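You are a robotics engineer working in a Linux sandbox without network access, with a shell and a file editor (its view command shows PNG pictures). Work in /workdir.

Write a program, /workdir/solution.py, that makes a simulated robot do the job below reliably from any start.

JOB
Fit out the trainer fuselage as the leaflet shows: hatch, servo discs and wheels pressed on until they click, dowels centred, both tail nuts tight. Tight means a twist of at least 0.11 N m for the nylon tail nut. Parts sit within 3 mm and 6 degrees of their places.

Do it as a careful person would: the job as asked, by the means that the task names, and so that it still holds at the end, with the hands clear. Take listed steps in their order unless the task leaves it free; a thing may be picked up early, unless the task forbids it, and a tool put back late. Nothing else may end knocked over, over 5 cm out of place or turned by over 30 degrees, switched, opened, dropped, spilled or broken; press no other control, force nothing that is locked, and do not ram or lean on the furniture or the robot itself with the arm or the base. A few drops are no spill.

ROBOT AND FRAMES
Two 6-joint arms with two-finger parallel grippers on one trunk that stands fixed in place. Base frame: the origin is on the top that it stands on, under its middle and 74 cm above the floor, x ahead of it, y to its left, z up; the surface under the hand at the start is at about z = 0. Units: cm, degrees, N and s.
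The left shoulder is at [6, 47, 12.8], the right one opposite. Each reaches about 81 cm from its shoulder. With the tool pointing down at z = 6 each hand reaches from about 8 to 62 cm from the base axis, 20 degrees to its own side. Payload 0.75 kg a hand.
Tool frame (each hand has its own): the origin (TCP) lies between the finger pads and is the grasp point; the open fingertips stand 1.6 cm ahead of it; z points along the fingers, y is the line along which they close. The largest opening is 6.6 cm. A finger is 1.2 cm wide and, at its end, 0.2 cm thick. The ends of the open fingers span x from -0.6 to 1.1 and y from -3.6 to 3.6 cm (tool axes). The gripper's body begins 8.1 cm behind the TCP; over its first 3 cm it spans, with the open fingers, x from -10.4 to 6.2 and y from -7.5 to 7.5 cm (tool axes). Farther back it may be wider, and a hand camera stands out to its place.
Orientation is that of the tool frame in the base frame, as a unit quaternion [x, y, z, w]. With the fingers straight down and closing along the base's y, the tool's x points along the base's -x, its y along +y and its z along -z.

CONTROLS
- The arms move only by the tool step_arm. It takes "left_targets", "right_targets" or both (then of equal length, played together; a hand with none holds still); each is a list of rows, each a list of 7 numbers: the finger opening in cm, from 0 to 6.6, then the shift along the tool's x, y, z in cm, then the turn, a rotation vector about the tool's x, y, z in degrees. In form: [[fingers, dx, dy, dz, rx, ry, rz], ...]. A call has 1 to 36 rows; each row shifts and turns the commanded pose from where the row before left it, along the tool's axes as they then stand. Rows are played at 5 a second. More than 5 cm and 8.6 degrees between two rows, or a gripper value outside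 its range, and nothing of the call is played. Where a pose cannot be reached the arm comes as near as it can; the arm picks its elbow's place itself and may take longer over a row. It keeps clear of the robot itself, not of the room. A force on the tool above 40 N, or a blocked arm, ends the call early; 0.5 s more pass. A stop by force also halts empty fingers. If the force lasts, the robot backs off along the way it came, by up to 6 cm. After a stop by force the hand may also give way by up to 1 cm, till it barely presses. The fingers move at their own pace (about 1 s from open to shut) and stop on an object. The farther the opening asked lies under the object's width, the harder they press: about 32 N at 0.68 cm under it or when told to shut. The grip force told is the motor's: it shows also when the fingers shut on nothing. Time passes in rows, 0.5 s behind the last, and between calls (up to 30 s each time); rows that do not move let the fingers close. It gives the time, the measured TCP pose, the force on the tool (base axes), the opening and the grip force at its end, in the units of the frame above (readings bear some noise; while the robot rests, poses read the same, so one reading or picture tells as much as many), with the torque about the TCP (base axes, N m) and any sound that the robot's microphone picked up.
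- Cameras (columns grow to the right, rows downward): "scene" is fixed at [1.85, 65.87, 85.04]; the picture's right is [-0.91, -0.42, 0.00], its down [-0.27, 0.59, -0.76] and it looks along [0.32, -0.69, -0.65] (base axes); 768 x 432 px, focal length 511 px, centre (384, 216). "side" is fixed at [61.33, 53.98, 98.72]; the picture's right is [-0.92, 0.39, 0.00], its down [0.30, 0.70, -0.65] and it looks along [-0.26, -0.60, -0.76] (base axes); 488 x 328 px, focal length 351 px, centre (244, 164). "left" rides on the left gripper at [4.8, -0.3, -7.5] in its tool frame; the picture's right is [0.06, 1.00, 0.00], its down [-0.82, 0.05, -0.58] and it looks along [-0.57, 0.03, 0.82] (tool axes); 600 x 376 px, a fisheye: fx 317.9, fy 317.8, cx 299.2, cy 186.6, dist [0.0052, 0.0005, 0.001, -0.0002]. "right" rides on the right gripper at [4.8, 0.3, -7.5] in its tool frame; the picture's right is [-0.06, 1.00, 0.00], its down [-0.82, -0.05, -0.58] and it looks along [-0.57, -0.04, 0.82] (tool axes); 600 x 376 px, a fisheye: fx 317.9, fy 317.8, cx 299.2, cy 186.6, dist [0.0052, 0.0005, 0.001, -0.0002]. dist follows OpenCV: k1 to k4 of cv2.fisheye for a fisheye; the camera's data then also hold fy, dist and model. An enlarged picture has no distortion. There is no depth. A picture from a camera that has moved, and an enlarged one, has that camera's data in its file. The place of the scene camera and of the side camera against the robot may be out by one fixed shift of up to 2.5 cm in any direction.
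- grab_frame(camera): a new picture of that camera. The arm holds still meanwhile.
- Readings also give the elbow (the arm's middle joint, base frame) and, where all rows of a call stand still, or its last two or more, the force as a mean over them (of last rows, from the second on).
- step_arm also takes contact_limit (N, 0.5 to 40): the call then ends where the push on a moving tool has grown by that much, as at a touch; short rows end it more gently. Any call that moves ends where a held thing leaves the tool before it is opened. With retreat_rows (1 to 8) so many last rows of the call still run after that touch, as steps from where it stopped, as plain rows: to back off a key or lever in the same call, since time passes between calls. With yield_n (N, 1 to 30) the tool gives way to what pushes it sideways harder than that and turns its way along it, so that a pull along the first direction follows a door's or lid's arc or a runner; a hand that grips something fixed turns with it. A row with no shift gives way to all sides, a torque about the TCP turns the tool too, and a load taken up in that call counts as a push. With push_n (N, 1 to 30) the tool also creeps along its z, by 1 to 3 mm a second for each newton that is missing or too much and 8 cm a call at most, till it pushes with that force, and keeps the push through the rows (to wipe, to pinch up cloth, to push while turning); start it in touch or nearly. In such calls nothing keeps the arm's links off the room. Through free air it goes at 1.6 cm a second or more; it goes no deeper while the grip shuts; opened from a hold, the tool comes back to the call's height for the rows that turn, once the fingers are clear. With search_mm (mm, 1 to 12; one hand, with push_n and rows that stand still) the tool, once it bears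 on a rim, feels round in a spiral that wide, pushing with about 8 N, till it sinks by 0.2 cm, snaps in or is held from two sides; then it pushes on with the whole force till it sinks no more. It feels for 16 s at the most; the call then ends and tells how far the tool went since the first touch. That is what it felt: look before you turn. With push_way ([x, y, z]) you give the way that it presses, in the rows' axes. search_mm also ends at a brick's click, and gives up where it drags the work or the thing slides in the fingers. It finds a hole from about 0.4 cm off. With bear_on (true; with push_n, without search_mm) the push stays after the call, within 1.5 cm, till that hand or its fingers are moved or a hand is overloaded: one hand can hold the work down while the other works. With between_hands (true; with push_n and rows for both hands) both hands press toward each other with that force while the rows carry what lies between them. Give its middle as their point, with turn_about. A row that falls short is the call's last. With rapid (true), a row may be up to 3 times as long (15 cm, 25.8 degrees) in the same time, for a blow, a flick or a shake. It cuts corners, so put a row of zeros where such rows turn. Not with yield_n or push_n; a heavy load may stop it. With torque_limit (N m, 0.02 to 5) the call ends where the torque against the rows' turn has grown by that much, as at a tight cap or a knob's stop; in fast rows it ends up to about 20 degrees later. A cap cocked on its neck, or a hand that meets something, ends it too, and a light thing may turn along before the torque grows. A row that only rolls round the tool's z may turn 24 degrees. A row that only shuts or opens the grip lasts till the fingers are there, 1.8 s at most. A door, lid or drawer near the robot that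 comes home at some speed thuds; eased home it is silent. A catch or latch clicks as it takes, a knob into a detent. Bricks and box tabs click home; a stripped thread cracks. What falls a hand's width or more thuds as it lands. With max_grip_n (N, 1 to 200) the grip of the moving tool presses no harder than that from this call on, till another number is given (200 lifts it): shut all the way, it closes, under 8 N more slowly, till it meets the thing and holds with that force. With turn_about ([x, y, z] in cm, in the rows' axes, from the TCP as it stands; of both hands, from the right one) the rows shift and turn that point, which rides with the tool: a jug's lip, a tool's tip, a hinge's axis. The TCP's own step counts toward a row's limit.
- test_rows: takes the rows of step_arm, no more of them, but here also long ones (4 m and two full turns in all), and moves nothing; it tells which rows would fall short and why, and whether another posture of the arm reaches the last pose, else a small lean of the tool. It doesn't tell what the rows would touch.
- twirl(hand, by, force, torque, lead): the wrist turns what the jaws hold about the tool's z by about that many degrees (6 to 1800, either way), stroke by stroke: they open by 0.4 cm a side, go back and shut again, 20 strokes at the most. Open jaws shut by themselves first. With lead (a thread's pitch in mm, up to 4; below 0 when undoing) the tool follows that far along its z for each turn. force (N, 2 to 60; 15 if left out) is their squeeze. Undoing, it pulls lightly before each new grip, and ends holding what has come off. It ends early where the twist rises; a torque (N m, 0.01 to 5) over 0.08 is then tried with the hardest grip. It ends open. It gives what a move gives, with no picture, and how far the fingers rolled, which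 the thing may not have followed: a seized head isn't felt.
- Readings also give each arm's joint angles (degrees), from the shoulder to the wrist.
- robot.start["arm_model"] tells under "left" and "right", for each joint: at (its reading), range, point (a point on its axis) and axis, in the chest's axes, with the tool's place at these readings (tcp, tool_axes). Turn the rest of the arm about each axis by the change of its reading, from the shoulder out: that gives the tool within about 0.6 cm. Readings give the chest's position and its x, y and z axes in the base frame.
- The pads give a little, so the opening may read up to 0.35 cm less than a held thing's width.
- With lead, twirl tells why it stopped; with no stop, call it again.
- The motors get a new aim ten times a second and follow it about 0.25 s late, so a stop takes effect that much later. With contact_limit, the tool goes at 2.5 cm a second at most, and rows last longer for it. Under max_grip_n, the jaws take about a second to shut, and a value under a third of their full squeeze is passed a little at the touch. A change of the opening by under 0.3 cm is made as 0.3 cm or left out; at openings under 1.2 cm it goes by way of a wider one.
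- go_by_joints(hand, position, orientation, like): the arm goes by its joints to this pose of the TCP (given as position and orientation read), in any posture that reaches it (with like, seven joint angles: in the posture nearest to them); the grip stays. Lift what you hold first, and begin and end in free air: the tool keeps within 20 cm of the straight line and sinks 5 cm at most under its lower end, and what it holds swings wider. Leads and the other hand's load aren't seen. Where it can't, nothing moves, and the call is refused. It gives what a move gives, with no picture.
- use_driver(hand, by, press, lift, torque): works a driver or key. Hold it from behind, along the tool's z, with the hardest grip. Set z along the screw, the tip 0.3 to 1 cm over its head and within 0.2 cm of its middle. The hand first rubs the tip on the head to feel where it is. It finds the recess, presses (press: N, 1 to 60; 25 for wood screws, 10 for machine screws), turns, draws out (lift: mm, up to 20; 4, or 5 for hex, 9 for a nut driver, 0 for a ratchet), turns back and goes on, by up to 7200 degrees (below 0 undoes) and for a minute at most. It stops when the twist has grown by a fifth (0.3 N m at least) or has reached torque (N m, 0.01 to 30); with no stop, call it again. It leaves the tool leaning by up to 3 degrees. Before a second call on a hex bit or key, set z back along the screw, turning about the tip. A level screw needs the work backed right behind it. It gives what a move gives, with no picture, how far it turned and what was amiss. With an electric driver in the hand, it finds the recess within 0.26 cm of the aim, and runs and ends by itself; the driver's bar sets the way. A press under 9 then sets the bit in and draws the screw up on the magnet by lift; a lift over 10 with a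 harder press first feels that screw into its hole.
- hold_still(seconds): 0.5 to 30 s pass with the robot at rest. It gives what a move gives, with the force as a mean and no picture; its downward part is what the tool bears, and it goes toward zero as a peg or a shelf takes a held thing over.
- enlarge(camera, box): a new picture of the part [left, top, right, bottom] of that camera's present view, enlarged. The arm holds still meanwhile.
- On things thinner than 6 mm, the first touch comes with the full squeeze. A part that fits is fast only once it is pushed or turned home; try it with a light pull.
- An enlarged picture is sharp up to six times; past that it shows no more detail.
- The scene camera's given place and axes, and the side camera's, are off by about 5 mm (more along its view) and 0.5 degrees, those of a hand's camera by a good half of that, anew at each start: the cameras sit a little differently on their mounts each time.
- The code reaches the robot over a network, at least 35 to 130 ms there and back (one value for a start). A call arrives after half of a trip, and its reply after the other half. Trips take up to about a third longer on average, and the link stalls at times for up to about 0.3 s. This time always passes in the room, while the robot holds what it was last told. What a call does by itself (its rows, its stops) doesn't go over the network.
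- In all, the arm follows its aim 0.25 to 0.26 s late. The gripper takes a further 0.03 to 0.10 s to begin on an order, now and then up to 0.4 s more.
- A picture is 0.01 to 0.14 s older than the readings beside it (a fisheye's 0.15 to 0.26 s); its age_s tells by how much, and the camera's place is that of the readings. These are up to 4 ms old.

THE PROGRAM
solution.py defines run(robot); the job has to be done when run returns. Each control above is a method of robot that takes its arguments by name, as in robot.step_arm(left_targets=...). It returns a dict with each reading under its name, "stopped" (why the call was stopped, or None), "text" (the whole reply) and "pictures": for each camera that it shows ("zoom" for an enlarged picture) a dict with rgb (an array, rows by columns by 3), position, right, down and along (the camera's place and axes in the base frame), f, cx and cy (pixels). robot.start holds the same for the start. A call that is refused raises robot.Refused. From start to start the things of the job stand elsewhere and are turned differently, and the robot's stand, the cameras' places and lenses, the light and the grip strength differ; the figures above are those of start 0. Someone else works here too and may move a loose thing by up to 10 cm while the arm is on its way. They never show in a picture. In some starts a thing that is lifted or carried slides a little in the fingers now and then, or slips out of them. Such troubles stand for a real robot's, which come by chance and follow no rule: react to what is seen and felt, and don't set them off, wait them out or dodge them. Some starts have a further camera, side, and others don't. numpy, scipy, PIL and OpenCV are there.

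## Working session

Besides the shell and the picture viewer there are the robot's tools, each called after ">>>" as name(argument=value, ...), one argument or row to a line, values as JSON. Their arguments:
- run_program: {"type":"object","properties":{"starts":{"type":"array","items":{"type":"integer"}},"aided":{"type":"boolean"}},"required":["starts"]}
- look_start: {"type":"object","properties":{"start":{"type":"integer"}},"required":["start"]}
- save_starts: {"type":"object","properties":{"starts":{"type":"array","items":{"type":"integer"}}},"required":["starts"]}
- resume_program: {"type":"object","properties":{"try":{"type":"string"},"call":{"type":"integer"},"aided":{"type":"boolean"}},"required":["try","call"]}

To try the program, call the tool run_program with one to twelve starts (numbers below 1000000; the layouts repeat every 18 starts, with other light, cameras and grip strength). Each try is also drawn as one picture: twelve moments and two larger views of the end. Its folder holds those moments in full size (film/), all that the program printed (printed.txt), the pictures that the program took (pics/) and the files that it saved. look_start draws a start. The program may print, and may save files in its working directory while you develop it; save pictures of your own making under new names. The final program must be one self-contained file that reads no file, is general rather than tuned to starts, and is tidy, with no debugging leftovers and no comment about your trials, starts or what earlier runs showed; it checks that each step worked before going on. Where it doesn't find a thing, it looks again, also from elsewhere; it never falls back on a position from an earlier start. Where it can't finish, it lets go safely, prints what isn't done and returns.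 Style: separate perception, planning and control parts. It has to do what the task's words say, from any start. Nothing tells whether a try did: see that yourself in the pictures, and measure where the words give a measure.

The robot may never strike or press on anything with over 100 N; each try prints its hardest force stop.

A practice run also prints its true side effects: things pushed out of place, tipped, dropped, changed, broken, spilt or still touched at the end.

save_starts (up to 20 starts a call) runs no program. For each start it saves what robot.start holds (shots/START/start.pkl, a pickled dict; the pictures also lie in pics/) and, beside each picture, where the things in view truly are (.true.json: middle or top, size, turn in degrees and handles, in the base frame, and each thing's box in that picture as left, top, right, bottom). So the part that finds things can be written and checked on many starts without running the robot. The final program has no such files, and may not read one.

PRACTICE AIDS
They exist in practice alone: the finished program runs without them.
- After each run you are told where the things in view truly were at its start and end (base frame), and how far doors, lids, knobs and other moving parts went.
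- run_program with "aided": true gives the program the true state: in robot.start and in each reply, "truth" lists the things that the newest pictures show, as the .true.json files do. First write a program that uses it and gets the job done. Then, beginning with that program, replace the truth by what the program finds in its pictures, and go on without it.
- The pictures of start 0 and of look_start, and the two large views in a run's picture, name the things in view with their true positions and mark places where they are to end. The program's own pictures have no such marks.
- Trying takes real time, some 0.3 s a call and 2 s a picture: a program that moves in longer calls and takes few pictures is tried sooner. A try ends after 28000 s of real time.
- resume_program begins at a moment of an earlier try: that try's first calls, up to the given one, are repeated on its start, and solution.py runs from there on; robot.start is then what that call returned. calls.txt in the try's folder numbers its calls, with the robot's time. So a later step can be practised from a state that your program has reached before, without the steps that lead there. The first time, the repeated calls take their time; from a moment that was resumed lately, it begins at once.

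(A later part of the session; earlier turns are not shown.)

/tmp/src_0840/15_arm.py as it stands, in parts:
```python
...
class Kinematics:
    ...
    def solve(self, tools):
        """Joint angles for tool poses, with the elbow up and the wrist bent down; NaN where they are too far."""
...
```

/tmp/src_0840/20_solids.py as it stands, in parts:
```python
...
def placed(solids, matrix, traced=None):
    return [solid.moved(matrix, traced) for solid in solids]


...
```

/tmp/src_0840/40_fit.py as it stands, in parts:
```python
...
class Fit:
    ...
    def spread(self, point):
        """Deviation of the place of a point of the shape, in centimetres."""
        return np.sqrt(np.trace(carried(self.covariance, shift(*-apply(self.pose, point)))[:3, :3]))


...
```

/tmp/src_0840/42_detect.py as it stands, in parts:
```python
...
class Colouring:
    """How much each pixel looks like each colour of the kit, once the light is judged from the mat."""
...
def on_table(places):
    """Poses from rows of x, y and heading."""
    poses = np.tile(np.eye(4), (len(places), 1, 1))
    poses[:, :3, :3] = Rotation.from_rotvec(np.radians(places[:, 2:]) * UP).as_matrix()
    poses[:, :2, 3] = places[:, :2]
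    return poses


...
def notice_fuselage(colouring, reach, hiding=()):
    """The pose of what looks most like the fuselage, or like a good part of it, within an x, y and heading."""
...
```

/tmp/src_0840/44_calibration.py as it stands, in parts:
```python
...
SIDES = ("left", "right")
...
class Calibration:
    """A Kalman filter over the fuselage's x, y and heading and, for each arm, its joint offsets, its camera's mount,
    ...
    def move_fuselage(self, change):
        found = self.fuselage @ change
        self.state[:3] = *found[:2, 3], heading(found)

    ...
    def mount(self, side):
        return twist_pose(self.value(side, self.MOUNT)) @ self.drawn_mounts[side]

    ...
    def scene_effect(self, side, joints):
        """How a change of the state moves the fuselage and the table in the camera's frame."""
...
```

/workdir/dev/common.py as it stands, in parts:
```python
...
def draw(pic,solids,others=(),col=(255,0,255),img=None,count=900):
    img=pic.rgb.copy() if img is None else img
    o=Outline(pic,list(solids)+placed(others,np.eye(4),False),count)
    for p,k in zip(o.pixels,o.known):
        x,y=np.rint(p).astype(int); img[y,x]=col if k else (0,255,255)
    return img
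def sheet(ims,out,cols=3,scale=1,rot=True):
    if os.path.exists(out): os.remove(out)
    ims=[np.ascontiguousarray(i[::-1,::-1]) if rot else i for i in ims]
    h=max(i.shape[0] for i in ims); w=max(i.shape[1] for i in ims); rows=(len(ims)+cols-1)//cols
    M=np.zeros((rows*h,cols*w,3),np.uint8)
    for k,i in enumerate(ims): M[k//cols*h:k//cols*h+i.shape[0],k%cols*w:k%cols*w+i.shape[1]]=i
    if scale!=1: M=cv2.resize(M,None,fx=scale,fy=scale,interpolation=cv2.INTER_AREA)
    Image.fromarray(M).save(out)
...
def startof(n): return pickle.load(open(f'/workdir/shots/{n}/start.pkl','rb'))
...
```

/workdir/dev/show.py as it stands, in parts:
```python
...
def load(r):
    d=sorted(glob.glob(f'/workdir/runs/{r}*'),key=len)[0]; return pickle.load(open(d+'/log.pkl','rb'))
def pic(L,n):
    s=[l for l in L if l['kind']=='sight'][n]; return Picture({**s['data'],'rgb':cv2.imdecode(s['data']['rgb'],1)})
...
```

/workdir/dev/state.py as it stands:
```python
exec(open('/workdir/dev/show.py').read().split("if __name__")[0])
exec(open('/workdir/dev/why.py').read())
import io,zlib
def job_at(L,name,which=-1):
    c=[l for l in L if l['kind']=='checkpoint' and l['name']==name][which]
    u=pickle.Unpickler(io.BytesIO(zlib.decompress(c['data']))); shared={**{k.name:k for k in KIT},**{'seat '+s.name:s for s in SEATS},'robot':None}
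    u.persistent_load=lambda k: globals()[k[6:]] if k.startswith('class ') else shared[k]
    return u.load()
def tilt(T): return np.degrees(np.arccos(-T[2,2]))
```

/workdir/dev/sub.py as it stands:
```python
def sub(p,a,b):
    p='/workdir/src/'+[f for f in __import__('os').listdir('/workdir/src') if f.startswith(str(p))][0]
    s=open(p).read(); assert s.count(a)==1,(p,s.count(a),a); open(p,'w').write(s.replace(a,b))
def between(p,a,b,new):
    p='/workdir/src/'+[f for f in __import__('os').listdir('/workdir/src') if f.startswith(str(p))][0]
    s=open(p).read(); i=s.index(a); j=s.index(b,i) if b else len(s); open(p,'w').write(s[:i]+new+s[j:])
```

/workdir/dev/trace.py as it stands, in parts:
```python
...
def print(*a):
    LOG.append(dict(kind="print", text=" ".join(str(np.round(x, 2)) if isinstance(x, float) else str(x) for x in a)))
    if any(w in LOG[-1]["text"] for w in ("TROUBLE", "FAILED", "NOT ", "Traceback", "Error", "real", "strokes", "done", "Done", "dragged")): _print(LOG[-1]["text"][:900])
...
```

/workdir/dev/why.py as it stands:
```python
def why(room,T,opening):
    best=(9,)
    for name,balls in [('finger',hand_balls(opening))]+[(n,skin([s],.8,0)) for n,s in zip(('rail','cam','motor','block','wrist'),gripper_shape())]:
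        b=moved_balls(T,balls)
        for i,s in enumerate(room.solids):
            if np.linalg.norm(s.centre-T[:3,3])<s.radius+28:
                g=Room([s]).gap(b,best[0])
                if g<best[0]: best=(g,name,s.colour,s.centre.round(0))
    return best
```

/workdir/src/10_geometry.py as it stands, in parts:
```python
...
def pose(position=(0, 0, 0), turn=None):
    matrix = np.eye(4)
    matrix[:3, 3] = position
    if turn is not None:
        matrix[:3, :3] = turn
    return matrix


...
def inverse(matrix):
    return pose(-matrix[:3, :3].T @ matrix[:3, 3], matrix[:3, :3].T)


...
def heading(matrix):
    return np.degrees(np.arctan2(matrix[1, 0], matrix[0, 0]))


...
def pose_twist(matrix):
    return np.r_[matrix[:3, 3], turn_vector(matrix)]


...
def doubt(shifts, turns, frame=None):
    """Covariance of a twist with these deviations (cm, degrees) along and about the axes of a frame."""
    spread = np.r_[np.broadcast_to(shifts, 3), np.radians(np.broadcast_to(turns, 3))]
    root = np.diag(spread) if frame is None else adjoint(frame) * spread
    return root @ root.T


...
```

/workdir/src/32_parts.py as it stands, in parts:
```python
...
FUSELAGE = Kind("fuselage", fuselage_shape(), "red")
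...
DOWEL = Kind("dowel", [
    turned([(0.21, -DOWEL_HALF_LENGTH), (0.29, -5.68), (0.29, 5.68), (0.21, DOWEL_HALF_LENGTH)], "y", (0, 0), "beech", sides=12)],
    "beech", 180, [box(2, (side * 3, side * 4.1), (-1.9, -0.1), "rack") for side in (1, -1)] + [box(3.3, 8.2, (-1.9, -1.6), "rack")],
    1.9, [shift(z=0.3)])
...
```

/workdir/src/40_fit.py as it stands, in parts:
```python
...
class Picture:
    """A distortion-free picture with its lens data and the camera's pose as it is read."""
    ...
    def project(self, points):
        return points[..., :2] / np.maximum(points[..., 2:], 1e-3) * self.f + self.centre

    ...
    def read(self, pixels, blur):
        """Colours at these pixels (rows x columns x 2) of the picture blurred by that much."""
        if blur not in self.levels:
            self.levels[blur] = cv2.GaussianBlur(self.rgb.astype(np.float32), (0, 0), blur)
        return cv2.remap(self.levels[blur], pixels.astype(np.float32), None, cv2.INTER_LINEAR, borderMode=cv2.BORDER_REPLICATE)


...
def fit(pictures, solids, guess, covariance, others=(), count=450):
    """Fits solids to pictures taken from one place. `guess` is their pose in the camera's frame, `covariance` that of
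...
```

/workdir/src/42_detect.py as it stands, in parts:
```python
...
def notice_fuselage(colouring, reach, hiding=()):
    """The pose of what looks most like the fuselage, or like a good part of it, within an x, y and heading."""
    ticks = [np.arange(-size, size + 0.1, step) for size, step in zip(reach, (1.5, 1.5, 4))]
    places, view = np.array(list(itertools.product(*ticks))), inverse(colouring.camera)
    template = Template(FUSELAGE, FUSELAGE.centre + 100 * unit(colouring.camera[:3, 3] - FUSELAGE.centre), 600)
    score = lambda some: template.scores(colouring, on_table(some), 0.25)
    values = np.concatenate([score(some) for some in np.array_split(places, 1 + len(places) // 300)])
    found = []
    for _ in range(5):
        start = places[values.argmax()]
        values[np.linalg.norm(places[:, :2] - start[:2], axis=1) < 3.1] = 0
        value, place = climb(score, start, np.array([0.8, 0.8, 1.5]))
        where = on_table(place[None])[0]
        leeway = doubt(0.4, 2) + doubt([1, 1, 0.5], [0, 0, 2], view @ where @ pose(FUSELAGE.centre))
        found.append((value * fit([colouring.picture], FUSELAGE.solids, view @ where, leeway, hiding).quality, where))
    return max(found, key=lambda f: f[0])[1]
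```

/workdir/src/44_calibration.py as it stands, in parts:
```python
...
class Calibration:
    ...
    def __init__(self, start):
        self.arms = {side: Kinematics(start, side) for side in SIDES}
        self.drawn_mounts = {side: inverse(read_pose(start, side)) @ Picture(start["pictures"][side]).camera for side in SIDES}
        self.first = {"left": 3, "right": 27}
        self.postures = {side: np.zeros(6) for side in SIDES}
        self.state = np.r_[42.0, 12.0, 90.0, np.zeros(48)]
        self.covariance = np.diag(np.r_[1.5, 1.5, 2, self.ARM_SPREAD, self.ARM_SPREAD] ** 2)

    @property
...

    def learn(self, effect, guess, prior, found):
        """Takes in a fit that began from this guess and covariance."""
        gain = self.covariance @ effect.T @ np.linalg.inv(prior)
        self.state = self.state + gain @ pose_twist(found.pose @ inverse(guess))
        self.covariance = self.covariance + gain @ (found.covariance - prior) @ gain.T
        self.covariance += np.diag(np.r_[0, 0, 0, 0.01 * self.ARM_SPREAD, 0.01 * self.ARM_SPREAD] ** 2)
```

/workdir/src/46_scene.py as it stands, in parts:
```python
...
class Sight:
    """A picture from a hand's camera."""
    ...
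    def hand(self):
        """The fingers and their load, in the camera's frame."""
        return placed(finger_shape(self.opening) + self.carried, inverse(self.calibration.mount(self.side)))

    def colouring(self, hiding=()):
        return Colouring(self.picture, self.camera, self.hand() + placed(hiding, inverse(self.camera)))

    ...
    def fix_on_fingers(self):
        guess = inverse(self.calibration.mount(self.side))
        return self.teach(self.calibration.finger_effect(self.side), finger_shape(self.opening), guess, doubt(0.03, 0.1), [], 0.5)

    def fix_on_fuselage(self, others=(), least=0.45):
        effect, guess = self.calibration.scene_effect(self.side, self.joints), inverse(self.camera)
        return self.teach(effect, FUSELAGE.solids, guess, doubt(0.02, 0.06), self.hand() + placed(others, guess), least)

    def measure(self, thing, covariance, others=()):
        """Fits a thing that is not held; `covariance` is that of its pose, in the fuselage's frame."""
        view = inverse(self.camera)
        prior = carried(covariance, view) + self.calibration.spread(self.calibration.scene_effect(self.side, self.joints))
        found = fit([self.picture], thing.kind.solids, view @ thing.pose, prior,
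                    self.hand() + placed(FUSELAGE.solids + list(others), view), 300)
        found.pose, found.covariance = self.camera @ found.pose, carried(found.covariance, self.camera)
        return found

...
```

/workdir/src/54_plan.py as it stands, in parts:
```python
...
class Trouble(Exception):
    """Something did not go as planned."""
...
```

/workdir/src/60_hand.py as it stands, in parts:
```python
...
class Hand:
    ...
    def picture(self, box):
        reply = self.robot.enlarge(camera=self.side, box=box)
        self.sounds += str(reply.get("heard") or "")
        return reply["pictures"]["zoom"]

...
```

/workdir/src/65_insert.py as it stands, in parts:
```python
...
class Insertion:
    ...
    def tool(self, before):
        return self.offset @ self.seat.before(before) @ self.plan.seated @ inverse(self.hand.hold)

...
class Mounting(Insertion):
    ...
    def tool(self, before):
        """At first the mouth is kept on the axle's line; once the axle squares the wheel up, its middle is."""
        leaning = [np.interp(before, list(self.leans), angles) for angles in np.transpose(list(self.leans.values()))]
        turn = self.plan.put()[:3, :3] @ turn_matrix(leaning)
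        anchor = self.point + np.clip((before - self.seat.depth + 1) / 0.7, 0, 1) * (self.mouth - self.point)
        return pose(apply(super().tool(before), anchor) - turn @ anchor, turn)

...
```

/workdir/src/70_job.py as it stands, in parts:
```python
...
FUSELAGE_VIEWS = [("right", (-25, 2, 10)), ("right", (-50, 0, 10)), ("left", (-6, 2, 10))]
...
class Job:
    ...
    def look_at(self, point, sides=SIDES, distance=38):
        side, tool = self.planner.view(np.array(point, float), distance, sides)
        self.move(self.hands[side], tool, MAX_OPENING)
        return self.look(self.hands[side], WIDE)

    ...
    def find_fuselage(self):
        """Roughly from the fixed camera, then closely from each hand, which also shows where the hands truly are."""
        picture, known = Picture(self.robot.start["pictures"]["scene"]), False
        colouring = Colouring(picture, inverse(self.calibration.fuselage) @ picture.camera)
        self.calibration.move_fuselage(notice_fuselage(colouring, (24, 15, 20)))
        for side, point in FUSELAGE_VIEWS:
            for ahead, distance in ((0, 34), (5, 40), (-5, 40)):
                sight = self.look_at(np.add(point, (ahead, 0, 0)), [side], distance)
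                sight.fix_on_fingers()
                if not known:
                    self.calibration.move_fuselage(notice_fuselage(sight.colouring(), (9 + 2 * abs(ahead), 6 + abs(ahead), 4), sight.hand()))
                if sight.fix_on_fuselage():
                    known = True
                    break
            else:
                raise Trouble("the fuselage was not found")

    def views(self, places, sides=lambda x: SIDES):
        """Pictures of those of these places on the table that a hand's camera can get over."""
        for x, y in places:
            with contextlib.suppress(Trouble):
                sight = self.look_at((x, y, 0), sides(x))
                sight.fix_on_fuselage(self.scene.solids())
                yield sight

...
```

View /workdir/v/a.png

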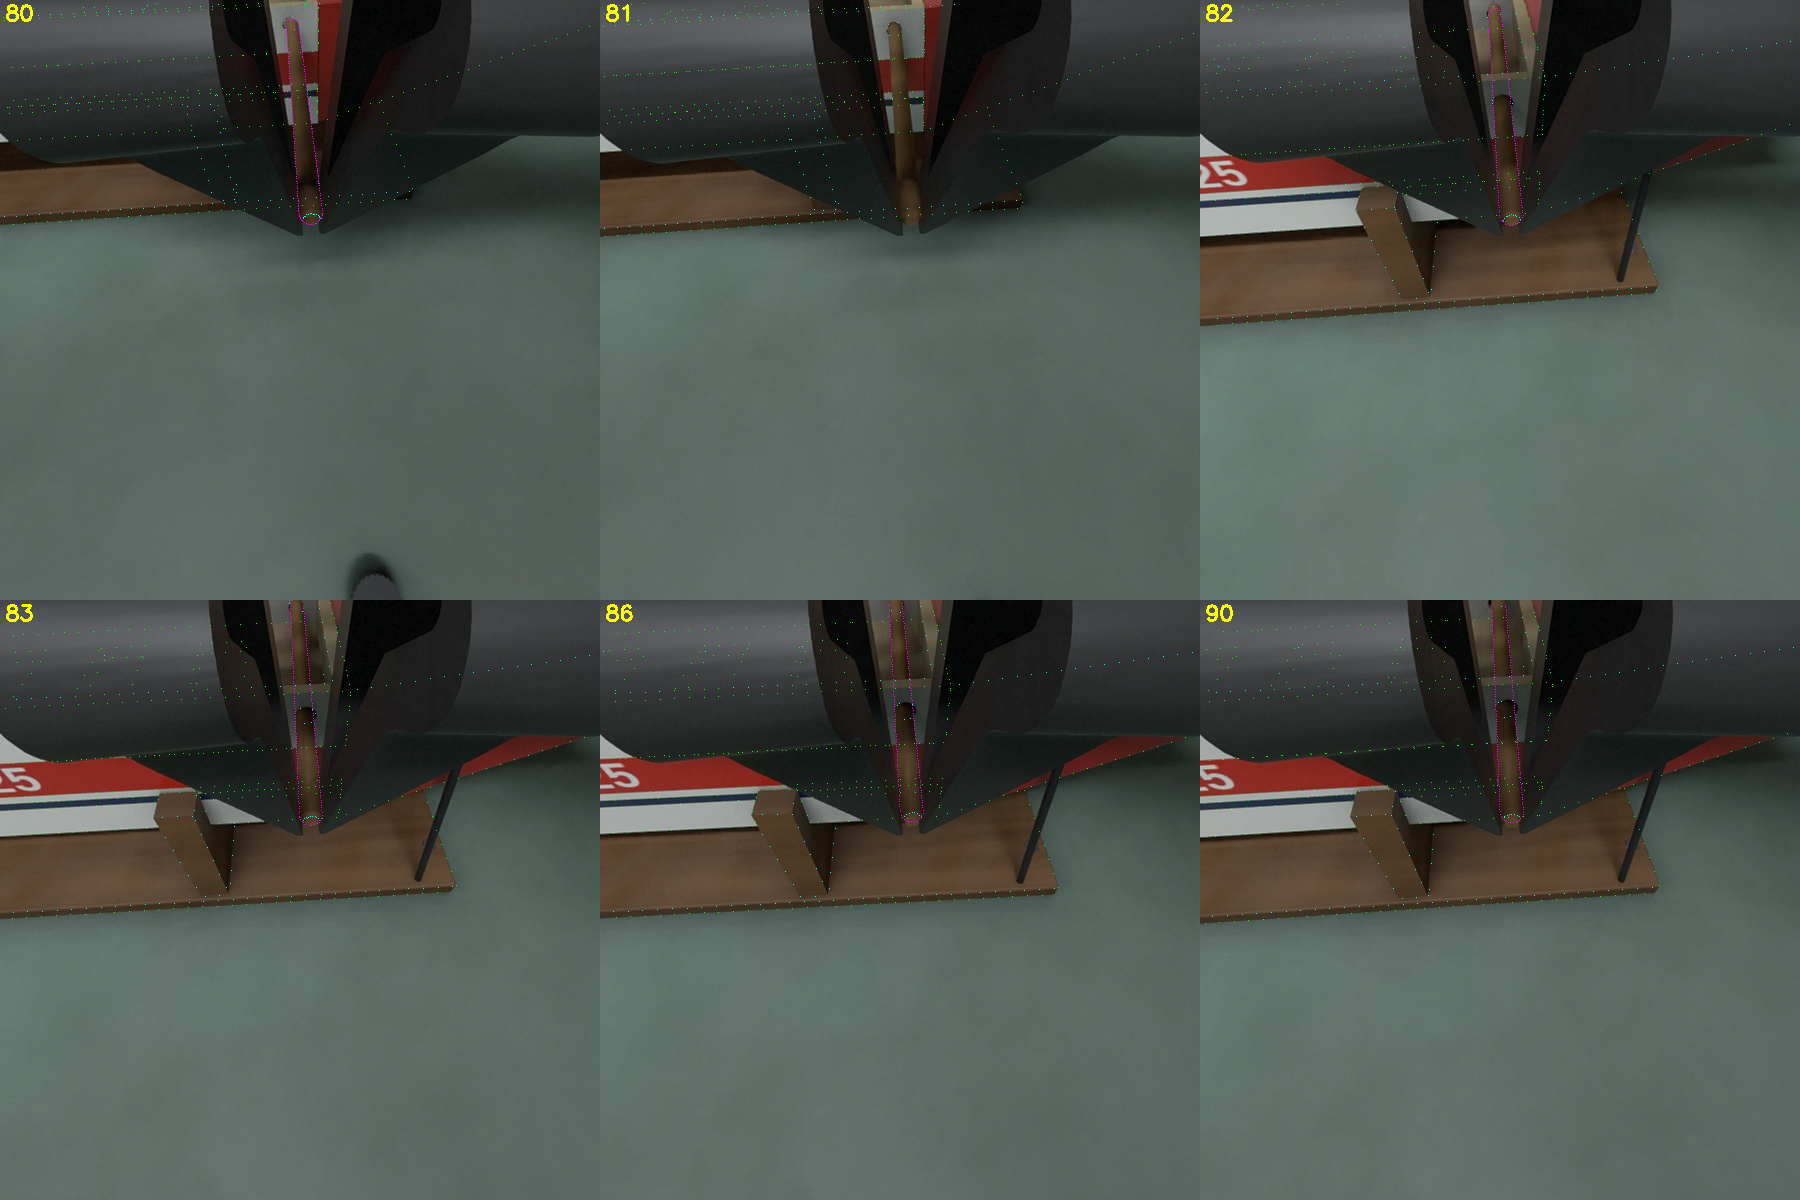

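```bash
cd /workdir && cat > dev/t2.py <<'EOF'
exec(open('/workdir/dev/state.py').read())
ims=[]
for a in sys.argv[1:]:
    r,n=a.split(':'); L=load(r); n=int(n); p=pic(L,n)
    f=[l for l in L if l['kind']=='fit' and l['sight']==n and l['name']=='dowel'][0]
    c=p.project(f['pose'][:3,3]).astype(int).clip(170,430)
    img=(255*(p.rgb/255.)**0.8).astype(np.uint8); o=draw(p,placed(DOWEL.solids,f['pose']),img=img.copy(),count=40)
    ims.append(cv2.resize(o[c[1]-170:c[1]+170,c[0]-170:c[0]+170],None,fx=1.5,fy=1.5))
sheet(ims,'/workdir/v/a.png',3)
EOF
python dev/t2.py 034_start38:92 034_start38:91 034_start36:89 034_start33:79 034_start35:85 034_start38:76
```

```text
(no output)
```

View /workdir/v/a.png

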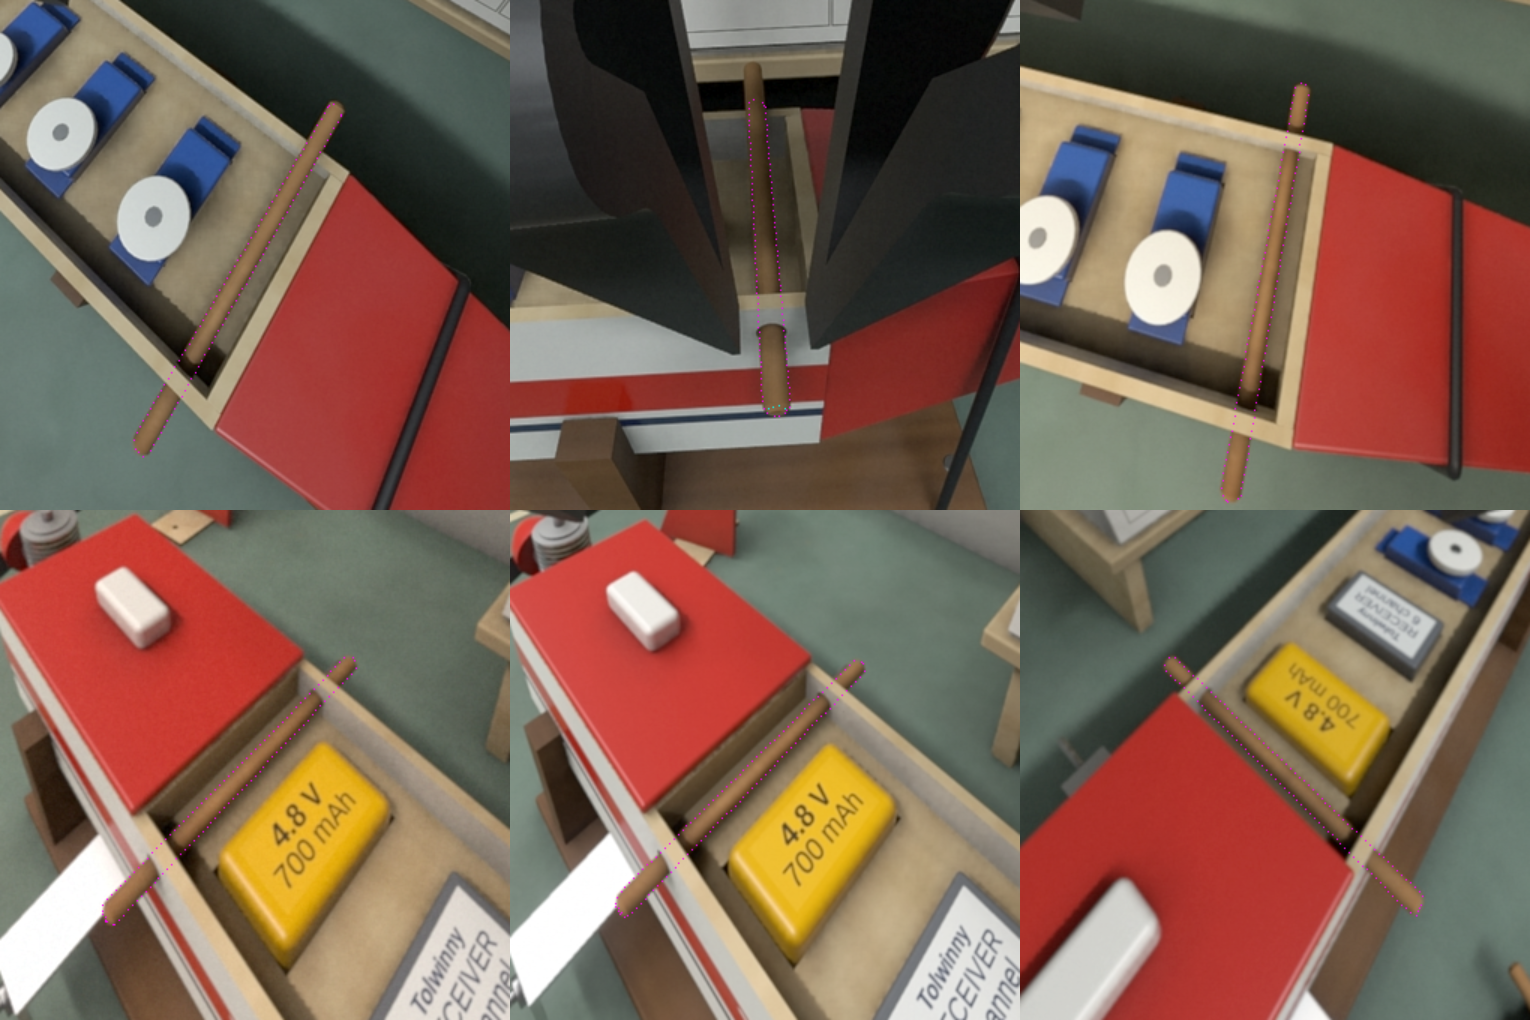

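```bash
cd /workdir && cat > /tmp/e.py <<'EOF'
exec(open('/workdir/dev/sub.py').read())
# ---- fuselage search
sub(42,'''"""The pose of what looks most like the fuselage, or like a good part of it, within an x, y and heading."""''',
'''"""The pose, in the camera's frame, of what looks most like the fuselage or a good part of it, within an x, y and heading."""''')
between(42,'''        where = on_table(place[None])[0]
''',None,'''        guess = view @ on_table(place[None])[0]
        leeway = doubt(0.4, 2) + doubt([1, 1, 0.5], [0, 0, 2], guess @ pose(FUSELAGE.centre))
        seen = fit([colouring.picture], FUSELAGE.solids, guess, leeway, hiding)
        found.append((value * seen.quality, seen.pose))
    return max(found, key=lambda f: f[0])[1]
''')
sub(44,'''        self.covariance = np.diag(np.r_[1.5, 1.5, 2, self.ARM_SPREAD, self.ARM_SPREAD] ** 2)
''','''        self.loosen()

    def loosen(self):
        """Makes it as unsure as it is before the hands' cameras have seen anything."""
        self.covariance = np.diag(np.r_[1.8, 1.8, 1.5, self.ARM_SPREAD, self.ARM_SPREAD] ** 2)
''')
sub(44,'''    def learn(self, effect, guess, prior, found):
''','''    def explain(self, side, joints, seen):
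        """Changes the state in the likeliest way that gives the fuselage this pose in a camera's frame."""
        for _ in range(3):
            effect = self.scene_effect(side, joints)
            surprise = pose_twist(seen @ self.tool(side, joints) @ self.mount(side))
            self.state = self.state + self.covariance @ effect.T @ np.linalg.solve(self.spread(effect), surprise)

    def learn(self, effect, guess, prior, found):
''')
between(70,'''        picture, known = Picture(self.robot.start''','''    def views(''','''        picture, known = Picture(self.robot.start["pictures"]["scene"]), False
        camera = inverse(self.calibration.fuselage) @ picture.camera
        self.calibration.move_fuselage(camera @ notice_fuselage(Colouring(picture, camera), (24, 15, 20)))
        for side, point in FUSELAGE_VIEWS:
            for ahead, distance in ((0, 34), (5, 40), (-5, 40), (10, 36)):
                sight = self.look_at(np.add(point, (ahead, 0, 0)), [side], distance)
                sight.fix_on_fingers()
                if not known:
                    sight.seek_fuselage((9 + 2 * abs(ahead), 6 + abs(ahead), 4))
                known = sight.fix_on_fuselage()
                if known:
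                    break
                self.calibration.loosen()
            else:
                raise Trouble("the fuselage was not found")

''')
sub(46,'''    def measure(self, thing, covariance, others=()):
''','''    def seek_fuselage(self, reach):
        """Brings the calibration near to the truth when the fuselage may be far from where it is due."""
        seen = notice_fuselage(self.colouring(), reach, self.hand())
        if seen.quality > 0.45:
            self.calibration.explain(self.side, self.joints, seen.pose)

    def measure(self, thing, covariance, others=()):
''')
sub(42,'''        found.append((value * seen.quality, seen.pose))
''','''        found.append((value * seen.quality, seen))
''')
sub(42,'''"""The pose, in the camera's frame, of what looks most like the fuselage or a good part of it, within an x, y and heading."""''','''"""A fit to what looks most like the fuselage, or like a good part of it, within an x, y and heading."""''')
sub(70,'''notice_fuselage(Colouring(picture, camera), (24, 15, 20)))''','''notice_fuselage(Colouring(picture, camera), (24, 15, 20)).pose)''')
EOF
python /tmp/e.py; cat > dev/t3.py <<'EOF'
exec(open('/workdir/dev/state.py').read())
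def scene_of(d):
    j=json.load(open(d+'/pics/000_scene.json')); j['rgb']=np.array(Image.open(d+'/pics/000_scene.png').convert('RGB')); return j
cal0=job_at(load('034_start31'),'tank').calibration
for d in sorted(sum([glob.glob(f'/workdir/runs/{a}*') for a in sys.argv[1:]],[])):
    L=pickle.load(open(d+'/log.pkl','rb')); n=int(d.split('start')[1])
    try: cal=job_at(L,'tank').calibration
    except Exception: cal=Calibration(startof(n))
    cal.state=np.r_[42.0,12,90,np.zeros(48)]; cal.loosen(); cal.postures={s:np.zeros(6) for s in SIDES}
    p=Picture(scene_of(d)); camera=inverse(cal.fuselage)@p.camera
    seen=notice_fuselage(Colouring(p,camera),(24,15,20)); cal.move_fuselage(camera@seen.pose)
    S=[l for l in L if l['kind']=='sight']; T=np.r_[ORIGIN[n%18],90]
    out=[f"scene q{seen.quality:.2f}",(cal.state[:3]-T).round(1),'old',(S[0]['state'][:3]-T).round(1)]
    known=False
    for s in S[:3]:
        sight=Sight(cal,s['side'],{**s['data'],'rgb':cv2.imdecode(s['data']['rgb'],1)},s['opening']); sight.fix_on_fingers()
        if not known: sight.seek_fuselage((9,6,4))
        known=sight.fix_on_fuselage(); out+=[int(known),(cal.state[:3]-T).round(1)]
        if not known: cal.loosen()
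    print(d[-7:],*out,flush=True)
EOF
cat runs/034_start34/pics/000_scene.json | head -c 600
```

```text
{"position": [44.62, 79.41, 72.77], "right": [-0.9757, 0.219, 0.0], "down": [0.135, 0.6016, -0.7873], "along": [-0.1724, -0.7682, -0.6166], "f": 512.5, "cx": 384.0, "cy": 216.0, "age_s": 0.037}
```

>>> save_starts(
  starts=[34],
)

```text
shots/34: start.pkl, pics/000_scene.true.json, pics/000_right.true.json, pics/000_left.true.json, pics/000_side.true.json
```

```bash
cd /workdir && (python dev/t3.py 034 > /tmp/o1 2>&1 &) ; python dev/t3.py 031 2>&1 | cut -c1-200; sleep 5; cut -c1-200 /tmp/o1
```

```text
start19 scene q0.73 [-0.4  0.6  0. ] old [ 0.2  2.6 -0.2] 1 [ 0.3  0.1 -0.3] 1 [ 0.  -0.   0.3] 1 [0.1 0.1 0.3]
start20 scene q0.70 [ 0.3 -0.4 -0.1] old [ 3.7 -3.1 -3.9] 1 [ 0.1 -0.  -0.7] 1 [-0.   0.  -0.5] 1 [-0.  -0.1 -0.5]
start21 scene q0.71 [-0.3 -0.1 -0.3] old [-0.1 -0.7 -0. ] 1 [ 0.3 -0.2  0.1] 1 [ 0.3 -0.1 -0. ] 1 [ 0.1 -0.2  0.1]
start22 scene q0.82 [0.3 0.4 0.2] old [-0.2  0.1 -0. ] 1 [-0.1 -0.1 -0.7] 1 [-0.4 -0.   0.2] 1 [-0.2 -0.2  0. ]
start23 scene q0.66 [ 0.5  0.2 -0.1] old [ 0.8 -4.2 -1.2] 1 [-0.   0.3 -0.9] 1 [-0.7  0.2  0.3] 1 [ 0.1 -0.2 -0.4]
start24 scene q0.51 [ 0.4 -1.9  0. ] old [0.4 2.7 0.5] 1 [ 0.   0.7 -0.1] 1 [-0.3  0.7  0.7] 1 [0.5 0.3 0. ]
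start25 scene q0.64 [-0.3 -0.8 -0. ] old [-0.  -0.8 -0.9] 1 [ 0.7 -0.1 -0.1] 1 [ 0.5 -0.   0.2] 1 [0.3 0.1 0.3]
start26 scene q0.45 [ 0.7 -1.9 -0. ] old [ 1.7 -2.1 -1.5] 1 [ 0.6  0.1 -0.5] 1 [0.3 0.2 0. ] 1 [ 0.8 -0.1 -0.4]
start27 scene q0.58 [ 0.3 -0.6  0.1] old [ 1.5 -1.  -1.6] 1 [ 0.2 -0.1 -0.1] 1 [ 0.1 -0.2 -0.1] 1 [-0.7  0.6  0.7]
start28 scene q0.77 [ 0.4 -0.5  0.3] old [ 0.1 -1.2 -0.9] 1 [0.2 0.2 0.8] 1 [0.4 0.4 0.5] 1 [0.7 0.2 0.3]
start29 scene q0.68 [ 0.3 -0.5 -0.3] old [ 0.8 -0.7  2.1] 1 [ 0.6 -0.  -0. ] 1 [ 0.5 -0.   0.1] 1 [0.  0.2 0.5]
start30 scene q0.75 [-0.3 -0.3  0. ] old [-0.5 -0.7 -1. ] 1 [-0.4  0.5  0.7] 1 [-0.4  0.5  0.7] 1 [-0.1  0.2  0.4]
start19 scene q0.73 [-0.4  0.6  0. ] old [ 0.2  2.6 -0.2] 1 [ 0.3  0.1 -0.3] 1 [0.  0.  0.3] 1 [0.1 0.1 0.2]
start31 scene q0.47 [-1.4  1.1 -0.5] old [-1.1  1.2 -1.7] 1 [ 0.8 -0.4  0.8] 1 [ 1.1 -0.3  0. ] 1 [0.2 0.1 0.8]
start32 scene q0.67 [0.5 0.  0.1] old [ 1.  -0.4 -0.3] 1 [-0.8 -0.2  0.4] 1 [-0.5 -0.3 -0.1] 1 [-0.7 -0.3  0.1]
start33 scene q0.40 [ 1.7 -6.  -0.3] old [ 2.3 -0.2  0.2] 1 [ 1.5 -0.8 -0.9] 1 [ 1.5 -0.8 -1.2] 1 [ 0.5 -0.1 -0.2]
start34 scene q0.77 [-0.8 -0.1 -0.3] old [-1.2 -0.2 -0.1] 1 [ 0.2 -0.4  1. ] 1 [ 0.4 -0.3 -0.2] 1 [ 0.4 -0.3 -0.1]
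start35 scene q0.36 [ 0.9 -1.2  0.1] old [ 1.8 -0.9 -2.6] 1 [-0.1  0.6 -0.6] 1 [-0.6  0.6  0.5] 1 [ 0.5 -0.  -0.5]
start36 scene q0.71 [-0.4 -1.4 -0.1] old [-0.1 -2.7  0.1] 1 [ 0.8 -0.7  0.5] 1 [ 1.1 -0.6 -0.6] 1 [ 0.6 -0.2 -0. ]
start37 scene q0.69 [ 1.  -1.2  0.1] old [ 1.3 -1.5 -0.7] 1 [ 0.6 -0.1 -0.7] 1 [ 0.4 -0.2 -0.1] 1 [ 0.3  0.  -0. ]
start38 scene q0.74 [-0.2  0.2  0. ] old [-1.1 -1.4 -0.2] 1 [-0.2  0.  -0.5] 1 [-0.5  0.1  0.1] 1 [-0.2 -0.2 -0.1]
start39 scene q0.74 [ 0.5 -0.1  0.1] old [ 0.  -0.2 -1.1] 1 [ 0.3 -0.3  0.2] 1 [ 0.4 -0.2 -0.2] 1 [ 0.1 -0.2  0.1]
start40 scene q0.69 [1.1 0.8 0.3] old [ 2.2  0.7 -1.6] 1 [ 0.1  0.  -0.7] 1 [-0.3  0.   0.1] 1 [-0.1 -0.2 -0.1]
start41 scene q0.83 [-0.6 -0.6 -0.1] old [-0.6 -1.  -0.1] 1 [-0.4  0.2 -0.8] 1 [-0.8  0.1  0.3] 1 [ 0.  -0.3 -0.4]
```

```bash
cd /workdir && cat src/30_shapes.py | sed -n 1,68p; grep -n "def doubt" -A8 src/10_geometry.py; grep -n "def swing" -A6 src/10_geometry.py
```

```text
# The fuselage's frame: origin on the table under the firewall, x towards the nose, y to the aircraft's left.
RIM, TRAY, BAY_FLOOR, TAIL_SEAT = 13.0, 11.4, 8.2, 13.2
POCKETS = ((-16.0, 1.55, 2.65), (-21.0, 1.45, 2.3), (-25.5, 1.05, 2.05), (-29.9, 1.05, 2.05), (-34.3, 1.05, 2.05))
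DOWEL_HOLES, DOWEL_HEIGHT = (-13.4, -37.6), 12.1
STUD_X, STUD_Y, STUD_TOP = -55.35, 3.3, 15.43
AXLE_X, AXLE_Z, COLLAR_Y, AXLE_END = -9.5, 4.0, 8.8, 11.0
END_WALL, BACK_WALL, TAPE_LINE = -76.5, -30.5, 26.0


def fuselage_shape():
    tray = dict(z=(TRAY - 0.5, TRAY), colour="brown", faces=[(UP, "ply")])
    solids = [box(x, 7.2, (6, RIM), "ply") for x in ((-0.5, 0), (-12.5, -12), (-39, -38.5))]
    front = -12.5
    for x, half_length, half_width in POCKETS:
        solids.append(box((x + half_length, front), 7.2, **tray))
        front = x - half_length
        solids += [box((front, x + half_length), (side * half_width, side * 3.6), **tray) for side in (1, -1)]
    solids += [
        box((-38.5, front), 7.2, **tray),
        box((-23.5, -12.5), 7.2, (6, 9.9), "foam", traced=False),
        box((-38.5, -23.5), 7.2, (6, 6.4), "foam", traced=False),
        box((-12, -0.5), 7.2, (6, BAY_FLOOR), "ply"),
        box((-2.5, -2.0), 4.3, (BAY_FLOOR, 8.9), "black"),
        box((-11.7, -11.2), 4.3, (BAY_FLOOR, 8.9), "black"),
        Solid([(x, side * y, z) for x, y, heights in ((-39, 4, (6, RIM)), (-59.3, 0.9, (11, 12.92)))
               for side in (1, -1) for z in heights], "red"),
        box((STUD_X - 3, STUD_X + 3), 9.04, (12.92, TAIL_SEAT), "ply"),
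        box((-45.5, -1.5), 10.95, (0, 0.8), "brown"),
        rod(1.4, "z", (2.2, 0), (9, 14.4), "steel", sides=12, traced=False),
        box((0, 5.7), 3.6, (8, 11), "steel", traced=False),
        turned([(1.8, 5.7), (1.7, 6.85), (1.2, 8), (0.1, 9.2)], "x", (0, 10), "red", sides=16),
        prism([(y, edge * z) for y, z in ((-10.5, 0.1), (-7, 0.9), (7, 0.9), (10.5, 0.1)) for edge in (1, -1)], "x", 0.7, "black",
              traced=False).moved(shift(6.33, 0, 10) @ spin("x", -17)),
    ]
    for x in (-4.0, -32.5):
        solids.append(box((x - 0.75, x + 0.75), 8.0, (0.8, 6), "brown"))
        solids += [box((x - 0.75, x + 0.75), (side * 4.02, side * 5.19), (0.8, 8.48), "brown") for side in (1, -1)]
    for side in (1, -1):
        outward = np.array([0, side, 0])
        leg = (AXLE_X - 1.1, AXLE_X + 1.1)
        solids += [
            box((-39, 0), (side * 3.6, side * 4.01), (6, RIM), "ply", faces=[(outward, "white"), (-outward, "lining")]),
            box((-39, 0), (side * 4.0, side * 4.015), (8.72, 10.62), "red"),
            box((-39, 0), (side * 4.0, side * 4.015), (7.88, 8.32), "navy"),
            box((-5.23, -2.0), (side * 2.12, side * 2.63), (BAY_FLOOR, 8.9), "black"),
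            box((-11.7, -8.46), (side * 2.12, side * 2.63), (BAY_FLOOR, 8.9), "black"),
            turned([(0.2, TAIL_SEAT), (0.2, STUD_TOP - 0.15), (0.11, STUD_TOP)], "z", (STUD_X, side * STUD_Y), "steel", sides=12),
            prism([(side * 3.5, 6.08), (side * 8.5, 5.11), (side * 8.5, 4.8), (side * 3.5, 5.77)], "x", leg, "steel"),
            box(leg, (side * 8.2, side * 8.5), (2.99, 5.11), "steel"),
            rod(0.47, "y", (AXLE_X, AXLE_Z), (side * 8.5, side * COLLAR_Y), "steel", sides=16),
            turned([(0.19, side * COLLAR_Y), (0.19, side * (AXLE_END - 0.15)), (0.11, side * AXLE_END)], "y", (AXLE_X, AXLE_Z),
                   "steel", sides=12),
        ]
        solids += [rod(0.35, "y", (x, DOWEL_HEIGHT), (side * 3.595, side * 4.015), "hole") for x in DOWEL_HOLES]
    return solids


def bench_shape():
    """The table, the walls, the leaflets on their shelves and the other kit beyond the tape."""
    leaflet = [(-13.75, 10.65), (-26.2, 38.3), (BACK_WALL, 38.3), (BACK_WALL, 10.65)]
    return [
        box((-90, 90), (-50, 70), (-9, 0), "mat"), box((-99, END_WALL), (-50, 90), (0, 120), "lining"),
        box((-90, 90), (-50, BACK_WALL), (0, 120), "lining"), prism(leaflet, "x", (-58.5, -16.5), "white"),
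        box((-59.1, -15.85), (BACK_WALL, -13.3), (9.3, 10.65), "ply"), prism(leaflet, "x", (35, 80), "white"),
        *[box((x - 0.6, x + 0.6), (BACK_WALL, -15.1), (0, 9.3), "ply") for x in (-57.5, -17.5)],
        box((35, 80), (BACK_WALL, -13.3), (0, 10.65), "ply"), box((TAPE_LINE + 2.5, 80), (-14, 22), (0, 4), "beech"),
        box((34, 80), (-14, 22), (0, 9), "black")]
107:def doubt(shifts, turns, frame=None):
108-    """Covariance of a twist with these deviations (cm, degrees) along and about the axes of a frame."""
109-    spread = np.r_[np.broadcast_to(shifts, 3), np.radians(np.broadcast_to(turns, 3))]
110-    root = np.diag(spread) if frame is None else adjoint(frame) * spread
111-    return root @ root.T
112-
113-
114-def carried(covariance, frame):
115-    return adjoint(frame) @ covariance @ adjoint(frame).T
64:def swing(pivot, start, end):
65-    """The small turn about a pivot that brings one point into line with another."""
66-    return pose(pivot, turn_matrix(np.cross(unit(start - pivot), unit(end - pivot)))) @ pose(-pivot)
67-
68-
69-def angle_between(first, second):
70-    return np.degrees(np.linalg.norm(turn_vector(inverse(first) @ second)))
```

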